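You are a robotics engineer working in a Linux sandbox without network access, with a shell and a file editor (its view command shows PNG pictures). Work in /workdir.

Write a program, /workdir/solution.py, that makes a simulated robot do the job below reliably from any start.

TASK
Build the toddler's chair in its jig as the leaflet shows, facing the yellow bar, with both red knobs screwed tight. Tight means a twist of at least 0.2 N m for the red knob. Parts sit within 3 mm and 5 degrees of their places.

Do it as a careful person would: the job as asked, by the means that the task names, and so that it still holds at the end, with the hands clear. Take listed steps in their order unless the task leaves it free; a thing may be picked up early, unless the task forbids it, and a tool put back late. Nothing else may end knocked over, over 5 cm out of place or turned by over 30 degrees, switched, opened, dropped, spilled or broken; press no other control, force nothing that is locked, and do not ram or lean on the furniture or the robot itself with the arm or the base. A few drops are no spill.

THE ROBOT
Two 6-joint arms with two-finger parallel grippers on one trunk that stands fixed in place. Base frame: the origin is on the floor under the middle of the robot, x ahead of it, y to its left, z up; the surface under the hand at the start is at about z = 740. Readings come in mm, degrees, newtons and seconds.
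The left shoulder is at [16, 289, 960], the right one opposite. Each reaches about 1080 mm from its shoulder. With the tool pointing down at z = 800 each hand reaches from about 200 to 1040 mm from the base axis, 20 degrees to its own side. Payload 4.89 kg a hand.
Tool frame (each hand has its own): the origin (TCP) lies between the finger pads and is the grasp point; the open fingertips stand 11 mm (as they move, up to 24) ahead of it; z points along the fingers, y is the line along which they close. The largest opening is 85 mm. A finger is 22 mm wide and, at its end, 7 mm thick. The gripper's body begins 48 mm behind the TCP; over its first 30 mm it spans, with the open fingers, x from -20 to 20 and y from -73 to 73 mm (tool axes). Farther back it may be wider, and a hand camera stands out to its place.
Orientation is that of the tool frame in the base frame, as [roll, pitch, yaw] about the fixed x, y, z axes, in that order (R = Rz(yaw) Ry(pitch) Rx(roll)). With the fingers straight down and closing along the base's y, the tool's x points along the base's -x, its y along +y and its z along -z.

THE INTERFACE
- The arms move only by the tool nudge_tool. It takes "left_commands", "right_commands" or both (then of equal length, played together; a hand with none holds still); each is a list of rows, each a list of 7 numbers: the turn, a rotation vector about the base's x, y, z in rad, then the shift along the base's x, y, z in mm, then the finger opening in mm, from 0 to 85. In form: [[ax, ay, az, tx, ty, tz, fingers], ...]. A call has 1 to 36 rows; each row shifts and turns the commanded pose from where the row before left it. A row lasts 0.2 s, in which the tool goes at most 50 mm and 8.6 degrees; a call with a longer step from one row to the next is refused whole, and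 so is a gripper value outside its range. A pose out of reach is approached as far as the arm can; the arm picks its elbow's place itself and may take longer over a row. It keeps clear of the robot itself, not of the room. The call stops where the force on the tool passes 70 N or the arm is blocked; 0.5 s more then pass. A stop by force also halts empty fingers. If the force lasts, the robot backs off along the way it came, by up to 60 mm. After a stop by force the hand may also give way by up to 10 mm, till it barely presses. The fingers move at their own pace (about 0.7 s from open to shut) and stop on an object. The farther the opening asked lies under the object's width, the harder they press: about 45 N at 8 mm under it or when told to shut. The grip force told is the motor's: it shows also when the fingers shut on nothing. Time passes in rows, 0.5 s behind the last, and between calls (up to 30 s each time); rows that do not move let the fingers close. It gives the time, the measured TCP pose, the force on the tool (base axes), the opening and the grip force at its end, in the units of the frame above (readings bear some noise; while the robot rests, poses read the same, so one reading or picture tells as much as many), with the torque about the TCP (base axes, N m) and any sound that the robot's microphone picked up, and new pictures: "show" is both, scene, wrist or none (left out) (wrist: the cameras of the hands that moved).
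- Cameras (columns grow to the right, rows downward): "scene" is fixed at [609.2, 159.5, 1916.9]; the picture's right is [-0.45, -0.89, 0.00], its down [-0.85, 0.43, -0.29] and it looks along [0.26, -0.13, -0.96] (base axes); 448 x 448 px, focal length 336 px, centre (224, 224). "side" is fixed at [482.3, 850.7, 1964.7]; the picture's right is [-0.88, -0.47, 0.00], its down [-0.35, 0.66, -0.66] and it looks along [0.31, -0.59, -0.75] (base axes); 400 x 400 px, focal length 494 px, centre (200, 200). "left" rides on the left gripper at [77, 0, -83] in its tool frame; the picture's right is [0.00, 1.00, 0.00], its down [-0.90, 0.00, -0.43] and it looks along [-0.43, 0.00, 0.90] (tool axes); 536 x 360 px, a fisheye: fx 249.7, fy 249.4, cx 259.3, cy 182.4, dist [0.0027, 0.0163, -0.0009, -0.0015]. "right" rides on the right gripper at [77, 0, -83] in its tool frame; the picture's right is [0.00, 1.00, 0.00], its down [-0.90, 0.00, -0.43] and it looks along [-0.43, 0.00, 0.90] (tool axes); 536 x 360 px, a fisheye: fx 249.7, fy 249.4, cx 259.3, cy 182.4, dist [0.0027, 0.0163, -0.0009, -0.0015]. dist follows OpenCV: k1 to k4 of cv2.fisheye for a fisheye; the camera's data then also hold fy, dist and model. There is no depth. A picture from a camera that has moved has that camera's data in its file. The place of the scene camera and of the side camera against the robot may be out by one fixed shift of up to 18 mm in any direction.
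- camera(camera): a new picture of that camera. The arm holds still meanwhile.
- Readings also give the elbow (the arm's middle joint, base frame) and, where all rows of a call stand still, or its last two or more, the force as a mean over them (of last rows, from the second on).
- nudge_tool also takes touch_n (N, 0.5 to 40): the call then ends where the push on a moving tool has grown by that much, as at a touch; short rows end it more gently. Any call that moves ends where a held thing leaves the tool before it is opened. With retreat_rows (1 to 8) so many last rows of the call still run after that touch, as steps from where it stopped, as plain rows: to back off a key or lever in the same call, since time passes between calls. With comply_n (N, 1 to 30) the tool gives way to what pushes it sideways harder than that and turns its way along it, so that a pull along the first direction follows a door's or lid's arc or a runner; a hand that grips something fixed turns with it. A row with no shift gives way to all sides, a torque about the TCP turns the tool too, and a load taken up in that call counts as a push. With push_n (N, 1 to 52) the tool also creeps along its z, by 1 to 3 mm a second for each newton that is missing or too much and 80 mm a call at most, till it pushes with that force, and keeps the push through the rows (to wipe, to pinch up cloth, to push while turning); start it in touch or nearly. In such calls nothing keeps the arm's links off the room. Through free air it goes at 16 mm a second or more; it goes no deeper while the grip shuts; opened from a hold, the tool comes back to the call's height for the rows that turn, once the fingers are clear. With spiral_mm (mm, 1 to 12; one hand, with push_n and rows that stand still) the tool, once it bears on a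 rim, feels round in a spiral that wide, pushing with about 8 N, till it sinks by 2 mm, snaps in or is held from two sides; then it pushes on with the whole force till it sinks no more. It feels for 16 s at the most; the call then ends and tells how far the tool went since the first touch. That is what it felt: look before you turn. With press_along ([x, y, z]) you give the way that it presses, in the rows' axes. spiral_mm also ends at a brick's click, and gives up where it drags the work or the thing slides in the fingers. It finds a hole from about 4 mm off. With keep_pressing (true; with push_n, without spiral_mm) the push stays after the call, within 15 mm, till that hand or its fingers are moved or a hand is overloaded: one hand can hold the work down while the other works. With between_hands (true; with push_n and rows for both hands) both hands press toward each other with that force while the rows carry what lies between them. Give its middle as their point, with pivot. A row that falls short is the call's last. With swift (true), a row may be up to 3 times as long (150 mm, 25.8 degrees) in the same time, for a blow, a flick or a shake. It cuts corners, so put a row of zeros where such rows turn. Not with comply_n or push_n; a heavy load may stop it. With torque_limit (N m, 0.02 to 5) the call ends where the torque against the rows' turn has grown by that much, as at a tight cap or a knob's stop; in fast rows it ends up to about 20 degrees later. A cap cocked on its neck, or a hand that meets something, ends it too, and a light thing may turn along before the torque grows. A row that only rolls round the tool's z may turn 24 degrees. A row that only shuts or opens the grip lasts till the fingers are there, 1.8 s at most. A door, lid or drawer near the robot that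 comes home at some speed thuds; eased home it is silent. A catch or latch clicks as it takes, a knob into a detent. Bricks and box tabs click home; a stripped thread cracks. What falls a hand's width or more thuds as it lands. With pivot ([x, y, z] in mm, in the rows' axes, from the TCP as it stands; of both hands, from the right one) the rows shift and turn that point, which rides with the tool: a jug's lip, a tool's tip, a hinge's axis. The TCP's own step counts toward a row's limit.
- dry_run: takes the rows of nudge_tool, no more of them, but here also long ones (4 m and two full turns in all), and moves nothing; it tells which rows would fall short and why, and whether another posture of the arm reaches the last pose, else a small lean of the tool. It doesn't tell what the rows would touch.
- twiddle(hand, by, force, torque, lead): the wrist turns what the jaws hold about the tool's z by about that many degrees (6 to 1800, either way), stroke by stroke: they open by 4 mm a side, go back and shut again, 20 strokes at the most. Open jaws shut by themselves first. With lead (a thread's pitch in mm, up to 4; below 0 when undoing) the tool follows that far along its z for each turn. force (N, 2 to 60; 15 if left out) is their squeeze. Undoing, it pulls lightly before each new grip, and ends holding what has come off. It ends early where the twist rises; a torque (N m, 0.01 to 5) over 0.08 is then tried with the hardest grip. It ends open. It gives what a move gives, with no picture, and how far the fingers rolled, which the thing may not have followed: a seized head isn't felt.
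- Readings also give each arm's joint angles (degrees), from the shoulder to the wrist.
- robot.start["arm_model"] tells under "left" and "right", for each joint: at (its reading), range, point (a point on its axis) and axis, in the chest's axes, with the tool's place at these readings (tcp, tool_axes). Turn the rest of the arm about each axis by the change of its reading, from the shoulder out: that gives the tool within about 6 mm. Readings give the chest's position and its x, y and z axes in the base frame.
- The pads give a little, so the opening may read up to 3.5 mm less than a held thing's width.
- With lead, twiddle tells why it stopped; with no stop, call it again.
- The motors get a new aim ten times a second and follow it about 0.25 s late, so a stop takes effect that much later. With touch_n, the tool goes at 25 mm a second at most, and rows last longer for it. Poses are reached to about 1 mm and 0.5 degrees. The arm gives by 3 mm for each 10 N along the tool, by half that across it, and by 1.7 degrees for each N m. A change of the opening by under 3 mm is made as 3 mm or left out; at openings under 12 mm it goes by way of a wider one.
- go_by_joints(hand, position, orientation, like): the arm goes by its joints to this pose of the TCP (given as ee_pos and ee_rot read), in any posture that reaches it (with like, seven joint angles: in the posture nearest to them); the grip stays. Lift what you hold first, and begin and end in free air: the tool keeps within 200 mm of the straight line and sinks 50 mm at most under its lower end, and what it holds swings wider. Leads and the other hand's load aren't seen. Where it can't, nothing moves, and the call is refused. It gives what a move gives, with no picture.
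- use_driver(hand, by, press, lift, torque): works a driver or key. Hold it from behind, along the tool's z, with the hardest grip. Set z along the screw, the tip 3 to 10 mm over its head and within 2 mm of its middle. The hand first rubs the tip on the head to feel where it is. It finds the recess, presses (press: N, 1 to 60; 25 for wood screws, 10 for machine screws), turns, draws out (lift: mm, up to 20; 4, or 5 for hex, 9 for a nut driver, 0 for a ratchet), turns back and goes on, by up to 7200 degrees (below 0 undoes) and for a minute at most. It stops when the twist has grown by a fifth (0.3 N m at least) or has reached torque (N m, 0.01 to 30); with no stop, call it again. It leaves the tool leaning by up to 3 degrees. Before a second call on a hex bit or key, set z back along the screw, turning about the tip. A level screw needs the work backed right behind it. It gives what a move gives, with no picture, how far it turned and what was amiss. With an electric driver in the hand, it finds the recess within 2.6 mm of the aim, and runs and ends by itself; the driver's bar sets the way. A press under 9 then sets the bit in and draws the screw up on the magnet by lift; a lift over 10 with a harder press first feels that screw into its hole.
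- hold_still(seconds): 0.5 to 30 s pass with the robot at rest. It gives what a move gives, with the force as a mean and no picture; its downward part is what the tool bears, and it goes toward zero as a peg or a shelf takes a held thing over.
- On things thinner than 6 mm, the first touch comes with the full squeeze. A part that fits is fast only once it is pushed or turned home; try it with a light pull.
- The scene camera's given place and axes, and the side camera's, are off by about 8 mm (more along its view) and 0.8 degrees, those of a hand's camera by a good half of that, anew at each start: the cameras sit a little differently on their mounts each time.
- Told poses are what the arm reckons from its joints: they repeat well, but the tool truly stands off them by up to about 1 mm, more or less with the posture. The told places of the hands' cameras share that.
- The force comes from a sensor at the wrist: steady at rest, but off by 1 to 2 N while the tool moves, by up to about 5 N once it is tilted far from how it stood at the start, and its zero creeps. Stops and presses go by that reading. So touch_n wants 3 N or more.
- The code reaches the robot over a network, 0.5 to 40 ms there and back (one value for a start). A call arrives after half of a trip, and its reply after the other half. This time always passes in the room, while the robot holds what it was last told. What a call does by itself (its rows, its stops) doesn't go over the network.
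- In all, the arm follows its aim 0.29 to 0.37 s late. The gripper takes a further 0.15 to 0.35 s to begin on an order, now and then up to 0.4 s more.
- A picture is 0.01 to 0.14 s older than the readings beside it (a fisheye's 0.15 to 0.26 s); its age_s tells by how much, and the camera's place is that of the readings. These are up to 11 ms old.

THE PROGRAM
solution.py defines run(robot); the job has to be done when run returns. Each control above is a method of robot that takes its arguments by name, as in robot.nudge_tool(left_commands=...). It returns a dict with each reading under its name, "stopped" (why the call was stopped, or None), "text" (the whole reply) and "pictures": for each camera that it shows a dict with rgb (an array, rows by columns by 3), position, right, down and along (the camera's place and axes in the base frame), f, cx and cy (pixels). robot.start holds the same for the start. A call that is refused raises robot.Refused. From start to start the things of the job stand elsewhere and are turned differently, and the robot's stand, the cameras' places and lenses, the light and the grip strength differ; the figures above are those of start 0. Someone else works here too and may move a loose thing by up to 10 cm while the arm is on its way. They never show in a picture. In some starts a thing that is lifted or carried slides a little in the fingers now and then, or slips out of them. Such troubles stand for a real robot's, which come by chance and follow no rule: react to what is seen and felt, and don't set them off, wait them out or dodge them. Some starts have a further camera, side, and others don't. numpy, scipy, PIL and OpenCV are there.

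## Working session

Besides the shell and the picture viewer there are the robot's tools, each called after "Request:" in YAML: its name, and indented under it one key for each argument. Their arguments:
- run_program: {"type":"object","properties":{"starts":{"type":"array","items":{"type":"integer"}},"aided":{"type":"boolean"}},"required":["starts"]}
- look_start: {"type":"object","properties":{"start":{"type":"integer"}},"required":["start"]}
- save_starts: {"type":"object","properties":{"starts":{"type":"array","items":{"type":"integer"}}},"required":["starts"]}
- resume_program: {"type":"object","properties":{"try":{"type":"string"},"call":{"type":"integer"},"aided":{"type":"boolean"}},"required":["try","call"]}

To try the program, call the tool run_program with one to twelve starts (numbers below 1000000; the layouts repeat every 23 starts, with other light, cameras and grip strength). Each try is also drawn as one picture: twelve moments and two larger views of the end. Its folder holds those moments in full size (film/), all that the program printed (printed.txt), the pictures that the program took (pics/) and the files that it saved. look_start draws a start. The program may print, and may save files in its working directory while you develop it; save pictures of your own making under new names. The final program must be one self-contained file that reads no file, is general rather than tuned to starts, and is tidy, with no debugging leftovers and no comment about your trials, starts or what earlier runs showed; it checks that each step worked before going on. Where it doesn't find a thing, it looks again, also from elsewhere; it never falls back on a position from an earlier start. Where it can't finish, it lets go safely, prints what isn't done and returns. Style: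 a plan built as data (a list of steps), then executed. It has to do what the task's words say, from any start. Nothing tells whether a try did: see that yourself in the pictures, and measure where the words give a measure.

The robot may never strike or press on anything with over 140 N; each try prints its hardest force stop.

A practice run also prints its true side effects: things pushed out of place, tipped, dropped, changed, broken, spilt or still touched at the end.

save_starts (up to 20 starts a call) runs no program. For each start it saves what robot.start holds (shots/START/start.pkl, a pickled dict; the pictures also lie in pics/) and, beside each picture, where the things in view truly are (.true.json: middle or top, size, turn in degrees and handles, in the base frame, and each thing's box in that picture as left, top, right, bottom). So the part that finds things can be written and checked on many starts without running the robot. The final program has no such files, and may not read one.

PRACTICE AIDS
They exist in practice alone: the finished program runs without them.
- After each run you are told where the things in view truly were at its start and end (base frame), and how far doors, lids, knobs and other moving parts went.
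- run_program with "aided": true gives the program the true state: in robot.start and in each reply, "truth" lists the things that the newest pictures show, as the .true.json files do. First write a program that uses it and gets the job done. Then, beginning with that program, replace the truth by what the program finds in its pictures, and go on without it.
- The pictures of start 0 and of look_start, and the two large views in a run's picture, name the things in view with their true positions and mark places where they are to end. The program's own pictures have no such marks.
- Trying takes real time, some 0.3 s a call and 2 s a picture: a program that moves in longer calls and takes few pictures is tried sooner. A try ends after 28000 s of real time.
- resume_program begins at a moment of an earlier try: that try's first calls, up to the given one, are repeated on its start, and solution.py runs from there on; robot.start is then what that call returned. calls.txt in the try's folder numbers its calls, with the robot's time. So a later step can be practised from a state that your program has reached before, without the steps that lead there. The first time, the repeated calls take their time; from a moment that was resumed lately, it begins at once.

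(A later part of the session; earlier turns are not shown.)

Request:
run_program:
  starts: [1,3,12,14,22,10,16,6]
  aided: true

```text
start 1: the program ran to its end; ended at 1040 s after 476 calls; force stops 0; side effects: none; picture: runs/020_start1/film.png
truly, at the start (base frame, mm): turned chair leg middle [844.0, -168.0, 823.0], turned -90.0 degrees; turned chair leg middle [844.0, -234.0, 823.0], turned -90.0 degrees; turned chair leg middle [844.0, -300.0, 823.0], turned -90.0 degrees; turned chair leg middle [844.0, -366.0, 823.0], turned -90.0 degrees; bored side stretcher middle [676.0, -239.0, 748.0], turned -94.0 degrees; bored side stretcher middle [774.0, -240.0, 748.0], turned -84.0 degrees; notched cross stretcher middle [1032.0, 314.0, 748.0], turned -91.0 degrees; bored chair seat middle [790.0, 290.0, 770.0], turned -90.0 degrees; square back post middle [916.0, -168.0, 852.0], turned -90.0 degrees; square back post middle [916.0, -234.0, 852.0], turned -90.0 degrees; round back spindle middle [916.0, -305.0, 837.0], turned -90.0 degrees; round back spindle middle [916.0, -367.0, 837.0], turned -90.0 degrees; round back spindle middle [916.0, -429.0, 837.0], turned -90.0 degrees; thick top rail middle [961.0, 232.0, 757.0], turned -102.0 degrees; red knob middle [868.0, -431.0, 774.0], turned -68.0 degrees; red knob middle [820.0, -418.0, 774.0], turned -90.0 degrees
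truly, at the end (base frame, mm): turned chair leg middle [870.0, 85.0, 821.0], turned -92.0 degrees; turned chair leg middle [730.0, -85.0, 821.0], turned -91.0 degrees; turned chair leg middle [730.0, 85.0, 821.0], turned -92.0 degrees; turned chair leg middle [870.0, -85.0, 821.0], turned -92.0 degrees; bored side stretcher middle [800.0, 85.0, 804.0], turned 0.0 degrees; bored side stretcher middle [800.0, -85.0, 804.0], turned 0.0 degrees; notched cross stretcher middle [800.0, 0.0, 804.0], turned -90.0 degrees; bored chair seat middle [810.0, 0.0, 888.0], turned -90.0 degrees; square back post middle [901.0, 96.0, 986.0], turned -90.0 degrees; square back post middle [975.0, -237.0, 766.0], turned -96.0 degrees; round back spindle middle [901.0, -48.0, 971.0], turned -75.0 degrees; round back spindle middle [901.0, 0.0, 971.0], turned -74.0 degrees; round back spindle middle [901.0, 48.0, 971.0], turned -90.0 degrees; thick top rail middle [610.0, -349.0, 757.0], turned -90.0 degrees; red knob middle [868.0, -431.0, 774.0], turned -68.0 degrees; red knob middle [820.0, -418.0, 774.0], turned -90.0 degrees
fit a post: stopped in row 9 (right hand): the held thing left the tool; the commanded pose is now the measured one
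fit a post: no post can be had
fit a post: no post can be had
fit a post: no post can be had
fit a post: no post can be had
Not done: fit a post, fit a rail, fit a knob, fit a knob, tighten a knob, tighten a knob, clear the hands

start 3: the program ran to its end; ended at 1175 s after 524 calls; force stops 0; side effects: chair stick2 on the floor; picture: runs/020_start3/film.png
truly, at the start (base frame, mm): turned chair leg middle [844.0, -118.0, 823.0], turned -90.0 degrees; turned chair leg middle [844.0, -184.0, 823.0], turned -90.0 degrees; turned chair leg middle [844.0, -250.0, 823.0], turned -90.0 degrees; turned chair leg middle [844.0, -316.0, 823.0], turned -90.0 degrees; bored side stretcher middle [645.0, -287.0, 748.0], turned 105.0 degrees; bored side stretcher middle [727.0, -233.0, 748.0], turned -88.0 degrees; notched cross stretcher middle [1040.0, 367.0, 748.0], turned -93.0 degrees; bored chair seat middle [790.0, 340.0, 770.0], turned -90.0 degrees; square back post middle [916.0, -118.0, 852.0], turned -90.0 degrees; square back post middle [916.0, -184.0, 852.0], turned -90.0 degrees; round back spindle middle [916.0, -255.0, 837.0], turned -90.0 degrees; round back spindle middle [916.0, -317.0, 837.0], turned -90.0 degrees; round back spindle middle [916.0, -379.0, 837.0], turned -90.0 degrees; thick top rail middle [948.0, 297.0, 757.0], turned -99.0 degrees; red knob middle [844.0, -382.0, 774.0], turned -90.0 degrees; red knob middle [784.0, -382.0, 774.0], turned -90.0 degrees
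truly, at the end (base frame, mm): turned chair leg middle [870.0, 135.0, 821.0], turned -91.0 degrees; turned chair leg middle [870.0, -35.0, 821.0], turned -89.0 degrees; turned chair leg middle [730.0, -35.0, 821.0], turned -90.0 degrees; turned chair leg middle [730.0, 135.0, 821.0], turned -90.0 degrees; bored side stretcher middle [800.0, 135.0, 804.0], turned 180.0 degrees; bored side stretcher middle [800.0, -35.0, 804.0], turned 0.0 degrees; notched cross stretcher middle [800.0, 50.0, 804.0], turned -90.0 degrees; bored chair seat middle [810.0, 50.0, 888.0], turned -90.0 degrees; square back post middle [916.0, -118.0, 852.0], turned -90.0 degrees; square back post middle [916.0, -184.0, 852.0], turned -90.0 degrees; round back spindle middle [901.0, 50.0, 971.0], turned -74.0 degrees; round back spindle middle [360.0, -186.0, 9.0], turned -67.0 degrees; round back spindle middle [901.0, 98.0, 971.0], turned -90.0 degrees; thick top rail middle [961.0, 284.0, 757.0], turned -90.0 degrees; red knob middle [844.0, -382.0, 774.0], turned -90.0 degrees; red knob middle [784.0, -382.0, 774.0], turned -90.0 degrees
lay out the bars: the fingers missed the cross
lay out the bars: the fingers missed the cross
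fit a spindle: the spindle does not go in
fit a spindle: the spindle is not where it was
fit a spindle: no spindle can be had
fit a spindle: no spindle can be had
fit a spindle: no spindle can be had
Not done: fit a spindle, fit a post, fit a post, fit a rail, fit a knob, fit a knob, tighten a knob, tighten a knob, clear the hands

start 12: the program ran to its end; ended at 1885 s after 870 calls; force stops 0; side effects: none; picture: runs/020_start12/film.png
truly, at the start (base frame, mm): turned chair leg middle [844.0, -118.0, 823.0], turned -90.0 degrees; turned chair leg middle [844.0, -184.0, 823.0], turned -90.0 degrees; turned chair leg middle [844.0, -250.0, 823.0], turned -90.0 degrees; turned chair leg middle [844.0, -316.0, 823.0], turned -90.0 degrees; bored side stretcher middle [650.0, -195.0, 748.0], turned -79.0 degrees; bored side stretcher middle [1038.0, -142.0, 748.0], turned 179.0 degrees; notched cross stretcher middle [935.0, 439.0, 748.0], turned -88.0 degrees; bored chair seat middle [790.0, 340.0, 770.0], turned -90.0 degrees; square back post middle [916.0, -118.0, 852.0], turned -90.0 degrees; square back post middle [916.0, -184.0, 852.0], turned -90.0 degrees; round back spindle middle [916.0, -255.0, 837.0], turned -90.0 degrees; round back spindle middle [916.0, -317.0, 837.0], turned -90.0 degrees; round back spindle middle [916.0, -379.0, 837.0], turned -90.0 degrees; thick top rail middle [1048.0, 51.0, 757.0], turned -104.0 degrees; red knob middle [854.0, -370.0, 774.0], turned -88.0 degrees; red knob middle [791.0, -396.0, 774.0], turned -83.0 degrees
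truly, at the end (base frame, mm): turned chair leg middle [870.0, 135.0, 821.0], turned -90.0 degrees; turned chair leg middle [870.0, -35.0, 821.0], turned -93.0 degrees; turned chair leg middle [730.0, -35.0, 821.0], turned -93.0 degrees; turned chair leg middle [730.0, 135.0, 821.0], turned -91.0 degrees; bored side stretcher middle [800.0, 135.0, 804.0], turned 0.0 degrees; bored side stretcher middle [800.0, -35.0, 804.0], turned -180.0 degrees; notched cross stretcher middle [800.0, 50.0, 804.0], turned -90.0 degrees; bored chair seat middle [810.0, 50.0, 888.0], turned -90.0 degrees; square back post middle [901.0, -46.0, 986.0], turned -92.0 degrees; square back post middle [901.0, 146.0, 986.0], turned -92.0 degrees; round back spindle middle [901.0, 2.0, 971.0], turned -76.0 degrees; round back spindle middle [901.0, 50.0, 971.0], turned -77.0 degrees; round back spindle middle [901.0, 98.0, 971.0], turned -89.0 degrees; thick top rail middle [901.0, 50.0, 1063.0], turned -90.0 degrees; red knob middle [901.0, -46.0, 1092.0], turned -122.0 degrees; red knob middle [901.0, 146.0, 1092.0], turned -110.0 degrees
lay out the bars: stopped in row 5 (left hand): the held thing left the tool; the commanded pose is now the measured one
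lay out the bars: the rail slipped out
solution.py:1668: UserWarning: Gimbal lock detected. Setting third angle to zero since it is not possible to uniquely determine all angles.
  if before: before(self, *a, **k)
solution.py:1670: UserWarning: Gimbal lock detected. Setting third angle to zero since it is not possible to uniquely determine all angles.
  if after: after(self, r, *a, **k)
fit a rail: stopped in row 7 (right hand): the held thing left the tool; the commanded pose is now the measured one
fit a rail: the rail slipped out
fit a knob: the knob is not where it was
The chair is built.

start 14: the program ran to its end; ended at 1058 s after 488 calls; force stops 0; side effects: none; picture: runs/020_start14/film.png
truly, at the start (base frame, mm): turned chair leg middle [844.0, -218.0, 823.0], turned -90.0 degrees; turned chair leg middle [844.0, -284.0, 823.0], turned -90.0 degrees; turned chair leg middle [844.0, -350.0, 823.0], turned -90.0 degrees; turned chair leg middle [844.0, -416.0, 823.0], turned -90.0 degrees; bored side stretcher middle [705.0, -453.0, 748.0], turned -155.0 degrees; bored side stretcher middle [1021.0, -192.0, 748.0], turned 92.0 degrees; notched cross stretcher middle [1039.0, -21.0, 748.0], turned -158.0 degrees; bored chair seat middle [790.0, 240.0, 770.0], turned -90.0 degrees; square back post middle [916.0, -218.0, 852.0], turned -90.0 degrees; square back post middle [916.0, -284.0, 852.0], turned -90.0 degrees; round back spindle middle [916.0, -355.0, 837.0], turned -90.0 degrees; round back spindle middle [916.0, -417.0, 837.0], turned -90.0 degrees; round back spindle middle [916.0, -479.0, 837.0], turned -90.0 degrees; thick top rail middle [975.0, 259.0, 757.0], turned -88.0 degrees; red knob middle [874.0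, -483.0, 774.0], turned -91.0 degrees; red knob middle [827.0, -479.0, 774.0], turned -77.0 degrees
truly, at the end (base frame, mm): turned chair leg middle [730.0, -135.0, 821.0], turned -90.0 degrees; turned chair leg middle [730.0, 35.0, 821.0], turned -90.0 degrees; turned chair leg middle [870.0, -135.0, 821.0], turned -105.0 degrees; turned chair leg middle [870.0, 35.0, 821.0], turned -90.0 degrees; bored side stretcher middle [800.0, 35.0, 804.0], turned 180.0 degrees; bored side stretcher middle [800.0, -135.0, 804.0], turned 180.0 degrees; notched cross stretcher middle [800.0, -50.0, 804.0], turned -90.0 degrees; bored chair seat middle [810.0, -50.0, 888.0], turned -90.0 degrees; square back post middle [715.0, -436.0, 751.0], turned 150.0 degrees; square back post middle [916.0, -284.0, 852.0], turned -90.0 degrees; round back spindle middle [901.0, -50.0, 971.0], turned -75.0 degrees; round back spindle middle [748.0, -289.0, 762.0], turned -88.0 degrees; round back spindle middle [901.0, -2.0, 971.0], turned -90.0 degrees; thick top rail middle [665.0, -262.0, 757.0], turned -90.0 degrees; red knob middle [874.0, -483.0, 774.0], turned -91.0 degrees; red knob middle [827.0, -479.0, 774.0], turned -77.0 degrees
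solution.py:1668: UserWarning: Gimbal lock detected. Setting third angle to zero since it is not possible to uniquely determine all angles.
  if before: before(self, *a, **k)
solution.py:1670: UserWarning: Gimbal lock detected. Setting third angle to zero since it is not possible to uniquely determine all angles.
  if after: after(self, r, *a, **k)
fit a spindle: the spindle does not go in
fit a spindle: no spindle can be had
fit a spindle: no spindle can be had
fit a spindle: no spindle can be had
fit a spindle: no spindle can be had
Not done: fit a spindle, fit a post, fit a post, fit a rail, fit a knob, fit a knob, tighten a knob, tighten a knob, clear the hands

start 22: the program ran to its end; ended at 1250 s after 529 calls; force stops 0; side effects: none; picture: runs/020_start22/film.png
truly, at the start (base frame, mm): turned chair leg middle [844.0, -18.0, 823.0], turned -90.0 degrees; turned chair leg middle [844.0, -84.0, 823.0], turned -90.0 degrees; turned chair leg middle [844.0, -150.0, 823.0], turned -90.0 degrees; turned chair leg middle [844.0, -216.0, 823.0], turned -90.0 degrees; bored side stretcher middle [727.0, -149.0, 748.0], turned 133.0 degrees; bored side stretcher middle [1020.0, 123.0, 748.0], turned -176.0 degrees; notched cross stretcher middle [804.0, 321.0, 748.0], turned 169.0 degrees; bored chair seat middle [790.0, 440.0, 770.0], turned -90.0 degrees; square back post middle [916.0, -18.0, 852.0], turned -90.0 degrees; square back post middle [916.0, -84.0, 852.0], turned -90.0 degrees; round back spindle middle [916.0, -155.0, 837.0], turned -90.0 degrees; round back spindle middle [916.0, -217.0, 837.0], turned -90.0 degrees; round back spindle middle [916.0, -279.0, 837.0], turned -90.0 degrees; thick top rail middle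 [978.0, 453.0, 757.0], turned -73.0 degrees; red knob middle [876.0, -272.0, 774.0], turned -89.0 degrees; red knob middle [818.0, -285.0, 774.0], turned -86.0 degrees
truly, at the end (base frame, mm): turned chair leg middle [870.0, 235.0, 821.0], turned -91.0 degrees; turned chair leg middle [870.0, 65.0, 821.0], turned -92.0 degrees; turned chair leg middle [730.0, 235.0, 821.0], turned -92.0 degrees; turned chair leg middle [730.0, 65.0, 821.0], turned -92.0 degrees; bored side stretcher middle [800.0, 235.0, 804.0], turned 180.0 degrees; bored side stretcher middle [800.0, 65.0, 804.0], turned 180.0 degrees; notched cross stretcher middle [801.0, 150.0, 804.0], turned 90.0 degrees; bored chair seat middle [810.0, 150.0, 888.0], turned -90.0 degrees; square back post middle [916.0, -18.0, 852.0], turned -90.0 degrees; square back post middle [916.0, -84.0, 852.0], turned -90.0 degrees; round back spindle middle [637.0, -26.0, 749.0], turned -65.0 degrees; round back spindle middle [902.0, 198.0, 971.0], turned -90.0 degrees; round back spindle middle [593.0, -8.0, 749.0], turned -55.0 degrees; thick top rail middle [978.0, 453.0, 757.0], turned -73.0 degrees; red knob middle [876.0, -272.0, 774.0], turned -89.0 degrees; red knob middle [818.0, -285.0, 774.0], turned -86.0 degrees
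lay out the bars: the side is not where it was
fit a spindle: the spindle does not go in
fit a spindle: the spindle does not go in
fit a spindle: the spindle is not where it was
fit a spindle: the spindle is not where it was
fit a spindle: the spindle is not where it was
Not done: fit a spindle, fit a spindle, fit a post, fit a post, fit a rail, fit a knob, fit a knob, tighten a knob, tighten a knob, clear the hands

start 10: the program ran to its end; ended at 1297 s after 578 calls; force stops 0; side effects: chair stick2 on the floor; picture: runs/020_start10/film.png
truly, at the start (base frame, mm): turned chair leg middle [844.0, -168.0, 823.0], turned -90.0 degrees; turned chair leg middle [844.0, -234.0, 823.0], turned -90.0 degrees; turned chair leg middle [844.0, -300.0, 823.0], turned -90.0 degrees; turned chair leg middle [844.0, -366.0, 823.0], turned -90.0 degrees; bored side stretcher middle [646.0, -105.0, 748.0], turned 78.0 degrees; bored side stretcher middle [1031.0, -370.0, 748.0], turned -117.0 degrees; notched cross stretcher middle [1006.0, 237.0, 748.0], turned -90.0 degrees; bored chair seat middle [790.0, 290.0, 770.0], turned -90.0 degrees; square back post middle [916.0, -168.0, 852.0], turned -90.0 degrees; square back post middle [916.0, -234.0, 852.0], turned -90.0 degrees; round back spindle middle [916.0, -305.0, 837.0], turned -90.0 degrees; round back spindle middle [916.0, -367.0, 837.0], turned -90.0 degrees; round back spindle middle [916.0, -429.0, 837.0], turned -90.0 degrees; thick top rail middle [945.0, 340.0, 757.0], turned -97.0 degrees; red knob middle [850.0, -417.0, 774.0], turned -86.0 degrees; red knob middle [802.0, -441.0, 774.0], turned -86.0 degrees
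truly, at the end (base frame, mm): turned chair leg middle [870.0, 85.0, 821.0], turned -93.0 degrees; turned chair leg middle [730.0, -85.0, 821.0], turned -92.0 degrees; turned chair leg middle [730.0, 85.0, 821.0], turned -93.0 degrees; turned chair leg middle [870.0, -85.0, 821.0], turned -92.0 degrees; bored side stretcher middle [800.0, 85.0, 804.0], turned 0.0 degrees; bored side stretcher middle [800.0, -85.0, 804.0], turned 180.0 degrees; notched cross stretcher middle [800.0, 0.0, 804.0], turned -90.0 degrees; bored chair seat middle [810.0, 0.0, 888.0], turned -90.0 degrees; square back post middle [916.0, -168.0, 852.0], turned -90.0 degrees; square back post middle [916.0, -234.0, 852.0], turned -90.0 degrees; round back spindle middle [901.0, 0.0, 971.0], turned -74.0 degrees; round back spindle middle [539.0, -79.0, 9.0], turned -61.0 degrees; round back spindle middle [902.0, 48.0, 971.0], turned -88.0 degrees; thick top rail middle [707.0, -281.0, 757.0], turned -90.0 degrees; red knob middle [850.0, -417.0, 774.0], turned -86.0 degrees; red knob middle [802.0, -441.0, 774.0], turned -86.0 degrees
fit a cross: the cross does not go in
fit a spindle: the spindle does not go in
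fit a spindle: no spindle can be had
fit a spindle: no spindle can be had
fit a spindle: no spindle can be had
fit a spindle: the spindle is not where it was
Not done: fit a spindle, fit a post, fit a post, fit a rail, fit a knob, fit a knob, tighten a knob, tighten a knob, clear the hands

start 16: the program ran to its end; ended at 930 s after 441 calls; force stops 0; side effects: chair crest is still touched; picture: runs/020_start16/film.png
truly, at the start (base frame, mm): turned chair leg middle [844.0, -118.0, 823.0], turned -90.0 degrees; turned chair leg middle [844.0, -184.0, 823.0], turned -90.0 degrees; turned chair leg middle [844.0, -250.0, 823.0], turned -90.0 degrees; turned chair leg middle [844.0, -316.0, 823.0], turned -90.0 degrees; bored side stretcher middle [624.0, -163.0, 748.0], turned -82.0 degrees; bored side stretcher middle [683.0, -411.0, 748.0], turned 81.0 degrees; notched cross stretcher middle [1037.0, 410.0, 748.0], turned -91.0 degrees; bored chair seat middle [790.0, 340.0, 770.0], turned -90.0 degrees; square back post middle [916.0, -118.0, 852.0], turned -90.0 degrees; square back post middle [916.0, -184.0, 852.0], turned -90.0 degrees; round back spindle middle [916.0, -255.0, 837.0], turned -90.0 degrees; round back spindle middle [916.0, -317.0, 837.0], turned -90.0 degrees; round back spindle middle [916.0, -379.0, 837.0], turned -90.0 degrees; thick top rail middle [1054.0, 63.0, 757.0], turned 39.0 degrees; red knob middle [873.0, -361.0, 774.0], turned -97.0 degrees; red knob middle [808.0, -382.0, 774.0], turned -87.0 degrees
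truly, at the end (base frame, mm): turned chair leg middle [870.0, 135.0, 821.0], turned -89.0 degrees; turned chair leg middle [870.0, -35.0, 821.0], turned -90.0 degrees; turned chair leg middle [730.0, -35.0, 821.0], turned -90.0 degrees; turned chair leg middle [730.0, 135.0, 821.0], turned -90.0 degrees; bored side stretcher middle [800.0, 135.0, 804.0], turned 0.0 degrees; bored side stretcher middle [800.0, -35.0, 804.0], turned 0.0 degrees; notched cross stretcher middle [800.0, 50.0, 804.0], turned -90.0 degrees; bored chair seat middle [810.0, 50.0, 888.0], turned -90.0 degrees; square back post middle [901.0, 146.0, 986.0], turned -90.0 degrees; square back post middle [901.0, -46.0, 986.0], turned -90.0 degrees; round back spindle middle [901.0, 2.0, 971.0], turned -76.0 degrees; round back spindle middle [901.0, 50.0, 971.0], turned -75.0 degrees; round back spindle middle [901.0, 98.0, 971.0], turned -90.0 degrees; thick top rail middle [959.0, 201.0, 806.0], turned -90.0 degrees; red knob middle [873.0, -361.0, 774.0], turned -97.0 degrees; red knob middle [808.0, -382.0, 774.0], turned -87.0 degrees
lay out the bars: the fingers missed the cross
lay out the bars: the fingers missed the cross
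fit a rail: there is no free way
fit a rail: there is no free way
fit a rail: there is no free way
fit a rail: there is no free way
Not done: fit a rail, fit a knob, fit a knob, tighten a knob, tighten a knob, clear the hands

start 6: the program ran to its end; ended at 574 s after 266 calls; force stops 0; side effects: none; picture: runs/020_start6/film.png
truly, at the start (base frame, mm): turned chair leg middle [844.0, -18.0, 823.0], turned -90.0 degrees; turned chair leg middle [844.0, -84.0, 823.0], turned -90.0 degrees; turned chair leg middle [844.0, -150.0, 823.0], turned -90.0 degrees; turned chair leg middle [844.0, -216.0, 823.0], turned -90.0 degrees; bored side stretcher middle [714.0, -295.0, 748.0], turned -40.0 degrees; bored side stretcher middle [669.0, -85.0, 748.0], turned -178.0 degrees; notched cross stretcher middle [941.0, 419.0, 748.0], turned 96.0 degrees; bored chair seat middle [790.0, 440.0, 770.0], turned -90.0 degrees; square back post middle [916.0, -18.0, 852.0], turned -90.0 degrees; square back post middle [916.0, -84.0, 852.0], turned -90.0 degrees; round back spindle middle [916.0, -155.0, 837.0], turned -90.0 degrees; round back spindle middle [916.0, -217.0, 837.0], turned -90.0 degrees; round back spindle middle [916.0, -279.0, 837.0], turned -90.0 degrees; thick top rail middle [1051.0, 69.0, 757.0], turned 144.0 degrees; red knob middle [869.0, -268.0, 774.0], turned -79.0 degrees; red knob middle [797.0, -296.0, 774.0], turned -88.0 degrees
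truly, at the end (base frame, mm): turned chair leg middle [870.0, 235.0, 821.0], turned -91.0 degrees; turned chair leg middle [870.0, 65.0, 821.0], turned -89.0 degrees; turned chair leg middle [730.0, 235.0, 821.0], turned -90.0 degrees; turned chair leg middle [730.0, 65.0, 821.0], turned -90.0 degrees; bored side stretcher middle [800.0, 65.0, 804.0], turned 0.0 degrees; bored side stretcher middle [800.0, 235.0, 804.0], turned 180.0 degrees; notched cross stretcher middle [941.0, 419.0, 748.0], turned 96.0 degrees; bored chair seat middle [790.0, 440.0, 770.0], turned -90.0 degrees; square back post middle [916.0, -18.0, 852.0], turned -90.0 degrees; square back post middle [916.0, -84.0, 852.0], turned -90.0 degrees; round back spindle middle [916.0, -155.0, 837.0], turned -90.0 degrees; round back spindle middle [916.0, -217.0, 837.0], turned -90.0 degrees; round back spindle middle [916.0, -279.0, 837.0], turned -90.0 degrees; thick top rail middle [618.0, 88.0, 757.0], turned 90.0 degrees; red knob middle [869.0, -268.0, 774.0], turned -79.0 degrees; red knob middle [797.0, -296.0, 774.0], turned -88.0 degrees
fit a cross: the cross is not where it was
fit a cross: the cross is not where it was
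fit a cross: the cross is not where it was
fit a cross: the cross is not where it was
Not done: fit a cross, fit a seat, fit a spindle, fit a spindle, fit a spindle, fit a post, fit a post, fit a rail, fit a knob, fit a knob, tighten a knob, tighten a knob, clear the hands
```

```bash
cd /workdir; cat > lg.sh <<'EOF'
#!/bin/bash
# lg.sh run_dir pattern before after
grep -n -m${5:-1} -B$3 -A$4 -- "$2" runs/$1/log.txt | sed -E "s/cams.*//; s/offs.*//; s/ +/ /g; s/\[ /[/g; s/ \]/]/g; s/^[0-9]+[-:] ?//; s/\{'touch_n': ([0-9.]+)\}/t\1/; s/; the comm.*//" | cut -c1-${W:-165}
EOF
chmod +x lg.sh; ./lg.sh 020_start3 "spindle does not go in" 62 0 | grep -v look | head -40
```

```text
#342 755s r 6 [852.5 85.4 1032.8] rpy[-179.4 49.5 -164.8] dev [0.7 0.7 -1.3] [-0.36 0.02 -0.08] F [-0.4, -0.7, 2.0] T [0.05, 0.2, 0.09] g 32.0 
is_at True 0.93/260 [0. -0.1 -0.1] rpy[0. 0. 0.]
STEP fit a spindle call 344 real 625 cpu 95 
take spindle right score 6.8 [915.2 -318.2 747.] rpy[0. 0. 0.1] way [-0.38 -0.66 0.64] goal [899.9 49.5 881.] rpy[0. 0. 15.]
#345 764s l 31 [559.9 480. 1119.3] rpy[179.8 10. 179.9] dev [-0.1 0. -0.7] [0.2 -0. -0.07] F [0.6, -0.4, 0.4] T [0.1, 0.12, 0.01] g 85.3 
#346 768s r 18 [819.7 -362. 901.5] rpy[179.7 49.8 -120.2] dev [-0.3 0.1 0.1] [-0.08 0.27 -0.05] F [-1.3, 0.1, 1.1] T [-0.06, -0.05, -0.09] g 32.0 
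#347 770s r 5 [889.7 -362.1 901.4] rpy[179.6 49.8 -120.2] dev [-0.3 -0. -0.] [-0.04 0.32 0.03] F [-1.4, -0.5, 1.7] T [-0.08, -0.06, -0.07] g 32.0 
confirm spindle True 0.91/142 [915. -317.7 747.] rpy[0. 0. 0.1]
#349 771s r 3 [897.1 -347.8 888.4] rpy[179.7 49.8 -120.2] dev [-0.4 0.4 -0.2] [-0.08 0.27 -0.05] F [-1.2, -0.9, 1.8] T [-0.04, -0.04, -0.02] g 32.0 
#350 774s r 10 t7 [912.3 -320.8 862.7] rpy[179.7 49.8 -120.1] dev [-0.4 0.9 -0.2] [-0.08 0.27 0.05] F [-1.2, -0.4, 1.4] T [-0.08, -0.06, -0.05] g 32.0 
#351 775s r 1 [912.2 -320.8 862.6] rpy[179.7 49.8 -120.1] dev [-0.5 0.9 -0.3] [-0.08 0.27 0.05] F [-1.2, -0.4, 1.3] T [-0.07, -0.08, -0.05] g 17.6 
#352 777s r 7 [912.5 -320.8 912.5] rpy[179.7 49.8 -120.1] dev [-0.2 0.9 -0.4] [-0.08 0.27 0.05] F [-1.2, -0.4, 0.9] T [-0.04, -0.06, -0.06] g 17.6 
#353 779s r 7 [841.5 -320.5 952.3] rpy[179.8 49.8 -120.1] dev [-1. 0.3 -0.2] [-0.03 -0.06 -0.08] F [-1.0, -0.4, 1.5] T [-0.07, -0.01, -0.03] g 17.6 
#354 784s r 21 [882.2 -13.5 1076.8] rpy[179.7 50. -105.3] dev [-0.7 0.6 -0.5] [0.05 0.19 -0.06] F [-1.4, -0.4, 0.6] T [0.01, -0.17, -0.1] g 17.6 
#355 786s r 7 [897.5 45.6 1025.8] rpy[179.7 50. -105.3] dev [-1.2 0.6 -0.1] [0.05 0.19 -0.06] F [-1.3, -0.9, 0.5] T [0.04, -0.14, -0.05] g 17.6 
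#356 791s l 18 [798.1 86.5 1005.6] rpy[179.8 44.9 160.] dev [-0.5 0.1 -1.1] [0.17 0.05 0.14] F [0.6, 0.3, 0.0] T [0.02, 0.1, -0.03] g 85.3 
watching
gauge spindle ['0.81/162', '0.81/162'] vs home [-1.6 0.7 31.3] rpy[-0. -0.1 15.1] hold [83.8 0. 76.5] rpy[134.1 -22.5 -110.7] 
#359 793s r 3 [898.6 44.8 1023.2] rpy[179.7 50. -105.3] dev [-0.7 0.4 -0.3] [-0.01 -0.08 -0.] F [-1.2, -0.8, 0.6] T [0.02, -0.09, -0.03] g 17.6 
gauge spindle ['0.84/162', '0.84/162'] vs home [-0.7 0.4 28.5] rpy[-0.1 -0.1 15.3] hold [83.9 0.2 76.6] rpy[134.1 -22.7 -110.8] 
#362 794s r 3 [898.6 44.8 1023.2] rpy[179.7 50. -105.3] dev [-0.8 0.5 -0.5] [-0.05 -0.08 -0.] F [-1.5, -0.5, 0.5] T [0.0, -0.13, -0.08] g 17.6 
#363 796s r 3 [898.6 44.9 1014.2] rpy[179.7 50. -105.3] dev [-0.8 0.6 -0.5] [-0.05 -0.08 -0.] F [-1.3, -0.6, 0.7] T [0.0, -0.14, -0.07] g 17.6 
#364 801s r 22 t5 [899.3 44. 996.4] rpy[179.3 50.2 -105.6] dev [-0.1 -0.3 3.2] [0.21 0.12 0.01] F [-0.5, -0.3, 2.3] T [-0.01, -0.17, -0.06] g 17.6 stopped in row 22 
#365 808s r 32 [899.3 44.9 996.4] rpy[179.6 49.7 -105.4] dev [-0.1 0.6 1.5] [-0.33 0.06 -0.02] F [-0.8, -1.3, 4.8] T [0.04, -0.22, -0.07] g 17.6 
#366 809s r 2 t6 [899.2 44.8 996.4] rpy[179.6 49.8 -105.4] dev [-0.2 0.5 3.2] [-0.23 0.04 -0.02] F [-0.5, -1.1, 6.4] T [0.06, -0.2, -0.06] g 17.6 
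#367 816s r 32 [899.7 44.4 996.4] rpy[179.4 49.8 -105.5] dev [0.3 0.1 1.5] [-0.2 0.16 0.03] F [-1.2, -0.2, 5.4] T [0.0, -0.17, -0.05] g 17.6 
insert False
#368 818s r 5 [899.9 44.5 1022.] rpy[179.2 49.7 -105.7] dev [0.5 0.2 -0.] [-0.26 0.31 -0.02] F [-1.4, -0.8, 0.0] T [0.09, -0.15, -0.08] g 17.6 
gauge spindle ['0.82/162', '0.82/162'] vs home [-0.5 -0.2 27.3] rpy[0. 0.4 15.3] hold [84.1 0.5 76.7] rpy[134.3 -22.7 -110.8] 
#371 820s r 3 [899.7 44.5 1023.7] rpy[180. 49.6 -105.1] dev [0.2 -0.1 -0.] [-0.3 -0.05 -0.01] F [-1.1, -0.5, -0.1] T [0.1, -0.14, -0.06] g 17.6 
#372 821s r 3 [900. 45. 1014.9] rpy[180. 49.6 -105.1] dev [0.5 0.4 0.2] [-0.3 -0.05 -0.01] F [-1.4, -0.5, 0.4] T [0.03, -0.14, -0.06] g 17.6 
#373 826s r 22 t5 [899.5 45.1 996.4] rpy[180. 49.6 -105.1] dev [-0. 0.5 3.2] [-0.3 -0.05 -0.01] F [-1.1, 0.1, 2.7] T [-0.08, -0.15, -0.09] g 17.6 stopped in row 22 (
#374 833s r 32 [900.3 44.4 996.4] rpy[179.7 49.8 -105.3] dev [0.8 -0.2 1.5] [-0.06 0.08 0.02] F [-2.0, -0.9, 4.8] T [-0.05, -0.02, -0.07] g 17.3 
#375 834s r 2 t6 [899.9 44.2 996.4] rpy[179.9 49.9 -105.2] dev [0.4 -0.4 3.2] [0.01 -0.07 -0.03] F [-1.4, -0.4, 7.0] T [-0.02, -0.09, -0.07] g 17.3 
#376 841s r 32 [900.1 44.1 996.4] rpy[179.7 49.9 -105.3] dev [0.6 -0.5 1.5] [0.04 0.06 0.02] F [-1.9, -0.1, 5.6] T [0.01, -0.09, -0.08] g 17.3 
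insert False
#377 843s r 5 [899.8 43.8 1022.2] rpy[179.7 49.8 -105.3] dev [0.3 -0.8 -0.1] [-0.06 0.08 0.02] F [-1.5, -0.4, 0.0] T [0.07, -0.17, -0.1] g 17.3 
gauge spindle ['0.86/158', '0.86/158'] vs home [-0.1 -0.5 27.7] rpy[0.1 0.2 15.1] hold [83.3 0.4 76.9] rpy[134.4 -22.6 -110.5] 
#380 845s r 3 [899.9 43.9 1023.5] rpy[179.7 49.8 -105.3] dev [0.5 -0.6 -0.] [0.08 0.26 -0.] F [-1.4, -0.3, 0.1] T [0.04, -0.15, -0.08] g 17.3 
#381 846s r 3 [900.2 44. 1014.7] rpy[179.7 49.8 -105.3] dev [0.8 -0.5 0.2] [0.08 0.26 -0.] F [-1.0, -0.1, 0.6] T [-0.03, -0.09, -0.03] g 17.3 
```

```bash
cd /workdir && f() { sed -E 's/dev \[[^]]*\] \[[^]]*\] //'; }; export W=220; ./lg.sh 020_start1 "left the tool" 9 1 | grep -v look | f; grep -A60 RECOVER runs/020_start1/log.txt | grep search | head -2; echo; ./lg.sh 020_start12 "MISHAP" 7 0 4 | grep -v look | f
```

```text
#350 797s r 18 [865.8 -229.5 975.6] rpy[179.9 49.7 174.9] F [-2.3, -1.6, 0.4] T [0.21, -0.14, 0.19] g 31.5 
#351 799s r 4 [865.6 -229.5 935.1] rpy[179.9 49.8 175.] F [-1.9, -2.1, 1.0] T [0.24, -0.06, 0.26] g 31.5 
#352 800s r 1 [865.6 -229.5 935.1] rpy[179.9 49.8 175.] F [-1.8, -1.9, 1.2] T [0.23, -0.03, 0.25] g 35.5 
confirm post True 0.94/185 [916.5 -234.6 747.] rpy[0. 0. -2.5]
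#354 801s r 3 [881.7 -230.8 922.7] rpy[-179.9 49.7 177.5] F [-2.3, -1.7, 1.1] T [0.21, -0.07, 0.23] g 35.5 
#355 804s r 10 t7 [913.3 -234.1 896.5] rpy[-179.9 49.7 177.5] F [-2.0, -1.3, 0.7] T [0.18, -0.09, 0.17] g 35.5 
#356 806s r 1 [913.3 -234.2 896.4] rpy[180. 49.7 177.5] F [-1.7, -1.5, 0.9] T [0.23, -0.04, 0.2] g 22.0 
#357 808s r 7 [913.1 -234.1 946.1] rpy[-179.9 49.7 177.5] F [-2.1, -2.2, 0.3] T [0.28, -0.08, 0.25] g 22.0 
#358 810s r 9 [844.3 -233.7 1045.6] rpy[180. 49.7 177.5] F [-1.3, -1.7, 0.6] T [0.22, -0.02, 0.2] g 0.0 stopped in row 9 (right hand): the held thing left the tool
MISHAP stopped in row 9 (right hand): the held thing left the tool
  search post [1116.8  144.   775. ] rpy[ 90.    0.  179.1]

confirm rail True 0.97/241 [1049.3 50.8 740.] rpy[0. 0. 75.6]
#27 79s l 3 [1021.1 93.2 808.3] rpy[144.9 -0. 75.6] F [-1.2, 1.3, 0.9] T [-0.15, -0.02, -0.06] g 42.2 
#28 82s l 11 t7 [1044.6 86.4 776.8] rpy[144.9 -0. 75.6] F [-0.8, 1.2, 0.7] T [-0.15, -0.01, -0.05] g 42.2 
#29 84s l 1 [1045.1 86.5 781.9] rpy[144.8 -0.1 75.6] F [-3.0, 2.1, 7.2] T [-0.17, 0.01, -0.1] g 29.4 
#30 86s l 7 [1044.7 86.3 826.8] rpy[145.1 -0.2 75.6] F [-0.7, 1.6, -0.5] T [-0.15, 0.02, -0.12] g 25.6 
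#31 92s l 26 [614.5 92.7 849.4] rpy[180. -0.1 90.] F [0.7, 0.0, -1.0] T [0.06, 0.11, -0.01] g 25.6 
#32 94s l 5 [615.1 92.7 809.3] rpy[180. 0. 90.] F [-0.2, 0.2, 0.5] T [-0.02, 0.0, 0.01] g 15.4 stopped in row 5 (left hand): the held thing left the tool
MISHAP stopped in row 5 (left hand): the held thing left the tool
--
confirm rail True 0.70/194 [596.3 106.4 752.] rpy[90. 0. 89.7]
#435 1005s r 3 [612.9 67.5 806.4] rpy[180. 15.1 -90.3] F [0.3, -0.1, -0.1] T [0.01, 0.02, 0.02] g 49.9 
#436 1008s r 11 t7 [612.4 77.5 767.7] rpy[180. 15.1 -90.3] F [0.4, 0.2, 0.7] T [-0.02, 0.04, 0.03] g 49.9 
#437 1010s r 1 [612.4 77.5 767.8] rpy[180. 15.1 -90.3] F [0.7, 0.2, 0.3] T [0.03, 0.07, 0.0] g 33.9 
#438 1013s r 7 [612.7 77.6 817.5] rpy[180. 15. -90.3] F [0.3, 0.5, -1.7] T [-0.07, 0.02, 0.0] g 33.9 
#439 1014s r 7 [612.3 56.3 895.1] rpy[-179.9 15.1 -90.2] F [0.3, 0.0, -0.3] T [0.02, 0.02, 0.0] g 23.7 stopped in row 7 (right hand): the held thing left the tool
MISHAP stopped in row 7 (right hand): the held thing left the tool
--
STEP fit a knob call 519 real 960 cpu 150 
take knob right score 6.3 [854.4 -369.5 762.] rpy[0. 0. 0.] way [-0.77 -0.21 0.6] goal [900.7 -45.5 1086.] rpy[-0. 0. 0.]
#520 1199s l 17 [560.6 479. 1119.9] rpy[-179.9 9.9 -179.8] F [0.1, -0.3, 0.5] T [0.04, 0.04, 0.03] g 85.1 
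#521 1204s r 21 [799.7 -383.6 923.4] rpy[-179.8 53.1 -164.8] F [2.3, 1.2, 0.3] T [-0.09, 0.27, 0.0] g 39.0 
#522 1206s r 6 [799.5 -383.8 823.2] rpy[-179.8 53.1 -164.8] F [2.3, 0.8, 1.0] T [-0.11, 0.34, 0.05] g 39.0 
confirm knob False 0.49/36 [854.9 -369.2 762.] rpy[0. 0. 0.]
MISHAP the knob is not where it was
```

```bash
cd /workdir && f() { sed -E 's/dev \[[^]]*\] \[[^]]*\] //; s/T \[[^]]*\] //'; }; export W=220; for s in 3 16; do ./lg.sh 020_start$s "missed the cross" 10 0 1 | grep -v look | f; grep "take cross" runs/020_start$s/log.txt | head -3 | cut -c1-150; done; echo; ./lg.sh 020_start6 "MISHAP" 3 0 2 | f; grep "take cross" runs/020_start6/log.txt | head -1; ./lg.sh 020_start22 "MISHAP the side" 2 0 1 | f;  grep "search side\|take side" runs/020_start22/log.txt | cut -c1-100;  grep "search spindle\|confirm spindle\|take spindle\|MISHAP" runs/020_start22/log.txt | tail -22| cut -c1-100
```

```text
take cross left rough score 1.8 [1039.5 368.2 740.] rpy[0. 0. 87.1] way [-0.29 0.01 0.96] goal [611. -31. 740.] rpy[0. 0. 90.]
#24 72s l 1 [559.8 480.5 1120.5] rpy[179.8 10. 180.] F [0.6, -0.8, -0.1] g 42.1 
#25 77s l 21 [1014.9 380.6 828.9] rpy[163. 0.1 87.1] F [0.5, -0.4, 0.8] g 42.1 
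confirm cross True 0.93/196 [1040. 367.6 740.] rpy[0. 0. 87.1]
#27 79s l 3 [1021.7 379.8 810.1] rpy[163. 0.1 87.1] F [0.2, -0.7, 0.6] g 42.1 
#28 81s l 10 t7 [1033.3 378.6 772.2] rpy[163. 0.1 87.1] F [0.7, -0.4, 0.5] g 42.1 
#29 83s l 1 [1034. 378.7 778.6] rpy[162.6 0. 87.1] F [0.6, -0.2, 8.9] g 0.0 
#30 85s l 1 [1034.2 378.8 778.3] rpy[162.4 0. 87.1] F [1.0, -0.5, 0.4] g 42.5 
#31 86s l 5 [1015.7 379.8 829.5] rpy[162.9 -0.2 87.1] F [1.0, 0.0, 0.3] g 42.5 
MISHAP the fingers missed the cross
  take cross left rough score 1.8 [1039.5  368.2  740. ] rpy[ 0.   0.  87.1] way [-0.29  0.01  0.96] goal [611. -31. 740.] rpy[ 0.  0. 90.]
  take cross left rough score 1.7 [1045.8  367.6  740. ] rpy[ 0.   0.  87.2] way [-0.29  0.01  0.96] goal [611. -31. 740.] rpy[ 0.  0. 90.]
  take cross left rough score 0.6 [1052.6  367.7  740. ] rpy[ 0.   0.  87.1] way [-0.33  0.29  0.9 ] goal [611. -31. 740.] rpy[ 0.  0. 90.]
take cross left rough score 2.0 [1036.5 411.2 740.] rpy[0. 0. 88.9] way [-0.29 0.01 0.96] goal [608. 88. 740.] rpy[0. 0. 90.]
#24 72s l 1 [559.7 479.9 1120.2] rpy[-179.9 9.8 -179.9] F [0.2, 0.5, 0.2] g 42.0 
#25 77s l 21 [1011.5 400.6 829.4] rpy[-162.8 -0.1 -91.3] F [0.3, 1.0, 0.5] g 42.0 
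confirm cross True 0.97/204 [1035.6 410.7 740.] rpy[0. 0. 88.9]
#27 78s l 3 [1016.3 400.1 810.3] rpy[-162.8 -0.1 -91.3] F [0.2, 1.0, 0.4] g 42.0 
#28 81s l 10 t7 [1028.5 400.1 772.4] rpy[-162.8 -0.1 -91.3] F [0.4, 0.7, 0.1] g 42.0 
#29 83s l 1 [1029.5 400.2 778.5] rpy[-162.3 0. -91.3] F [0.7, 0.7, 9.2] g 0.0 
#30 85s l 1 [1029.6 400.3 778.] rpy[-162.2 0. -91.3] F [0.6, 1.2, 0.0] g 42.3 
#31 87s l 5 [1010.8 400.5 829.5] rpy[-162.9 -0.2 -91.3] F [0.6, 0.7, -0.3] g 42.3 
MISHAP the fingers missed the cross
  take cross left rough score 2.0 [1036.5  411.2  740. ] rpy[ 0.   0.  88.9] way [-0.29  0.01  0.96] goal [608.  88. 740.] rpy[ 0.  0. 90.]
  take cross left rough score 1.8 [1042.4  411.   740. ] rpy[ 0.   0.  88.7] way [-0.29  0.01  0.96] goal [608.  88. 740.] rpy[ 0.  0. 90.]
  take cross left rough score 1.6 [1048.  411.  740.] rpy[ 0.   0.  86.1] way [-0.29  0.02  0.96] goal [608.  88. 740.] rpy[ 0.  0. 90.]

#184 419s l 19 [939.8 419.7 826.6] rpy[180. 0. 95.9] F [-0.6, -0.1, 0.8] g 39.9 
look0185 ('left',)
confirm cross False 0.39/230 [940.8 419.3 740.] rpy[0. 0. 95.5]
MISHAP the cross is not where it was
--
#211 470s l 19 [939.8 419.5 826.7] rpy[-180. -0.1 96.1] F [-0.6, 0.0, 0.6] g 40.5 
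look0212 ('left',)
confirm cross False 0.37/231 [940.9 419. 740.] rpy[0. 0. 95.5]
MISHAP the cross is not where it was
  take cross left  score 5.9 [940.  420.2 740. ] rpy[ 0.   0.  95.7] way [-0.  0.  1.] goal [798.7 149.9 796. ] rpy[ 0.  0. 90.]
look0026 ('left',)
confirm side False 0.00/230 [1019.2 123.2 740.] rpy[0. 0. 4.1]
MISHAP the side is not where it was
  search side [1019.2  123.2  740. ] rpy[0.  0.  4.1]
  search side [ 726.1 -149.5  740. ] rpy[  0.    0.  133.3]
  take side left  score 4.9 [1019.2  123.2  740. ] rpy[0.  0.  4.1] way [-0.5  -0.04  0.87] goal [68
  search side [1057.7  202.1  740. ] rpy[0.  0.  5.4]
  take side left  score 4.5 [1057.7  202.1  740. ] rpy[0.  0.  5.4] way [-0.5  -0.05  0.87] goal [ 6
  take side left  score 5.4 [ 726.4 -149.4  740. ] rpy[  0.    0.  133.3] way [-0.  0.  1.] goal [79
  take side left  score 5.1 [ 664.5 -264.3  740. ] rpy[  0.    0.  -59.9] way [-0.  0.  1.] goal [79
  take spindle right  score 6.4 [ 915.6 -216.7  747. ] rpy[0.  0.  0.1] way [-0.75 -0.43  0.5 ] goal
  confirm spindle True 0.93/148 [ 915.3 -216.9  747. ] rpy[0.  0.  0.1]
  take spindle right  score 6.7 [ 915.9 -154.7  747. ] rpy[0.  0.  0.1] way [-0.66 -0.38  0.64] goal
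  confirm spindle True 0.94/142 [ 915.3 -154.9  747. ] rpy[0.  0.  0.1]
MISHAP the spindle does not go in
  confirm spindle False 0.04/124 [689.1 -16.4 739. ] rpy[ 0.  0. -0.]
  confirm spindle False 0.04/443 [688.9 -14.9 739. ] rpy[ 0.  0. -0.]
  confirm spindle True 0.69/389 [666.7  43.3 748.8] rpy[ 90.   -0.  -54.2]
  search spindle [718.7  11.6 748.8] rpy[ 90.    0.  -65.6]
  take spindle right  score 4.4 [666.7  43.3 748.8] rpy[ 90.   -0.  -54.2] way [-0.95  0.22  0.2 ] g
  confirm spindle False 0.29/114 [666.3  43.6 748.8] rpy[ 90.    0.  -53.8]
MISHAP the spindle is not where it was
  confirm spindle True 0.62/384 [666.8  43.  748.8] rpy[ 90.   -0.  -54.8]
  confirm spindle True 0.62/402 [718.5  11.3 748.8] rpy[ 90.   -0.  -65.7]
  take spindle right  score 4.4 [666.8  43.  748.8] rpy[ 90.   -0.  -54.8] way [-0.95  0.23  0.2 ] g
  confirm spindle False 0.27/116 [666.4  43.2 748.8] rpy[ 90.   -0.  -54.3]
MISHAP the spindle is not where it was
  confirm spindle True 0.64/304 [667.2  43.8 748.8] rpy[ 90.   -0.  -54.3]
  confirm spindle True 0.64/339 [718.6  11.7 748.8] rpy[ 90.   -0.  -65.5]
  take spindle right  score 4.4 [667.2  43.8 748.8] rpy[ 90.   -0.  -54.3] way [-0.95  0.23  0.2 ] g
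  confirm spindle False 0.26/116 [667.2  43.4 748.8] rpy[ 90.   -0.  -54.1]
MISHAP the spindle is not where it was
```

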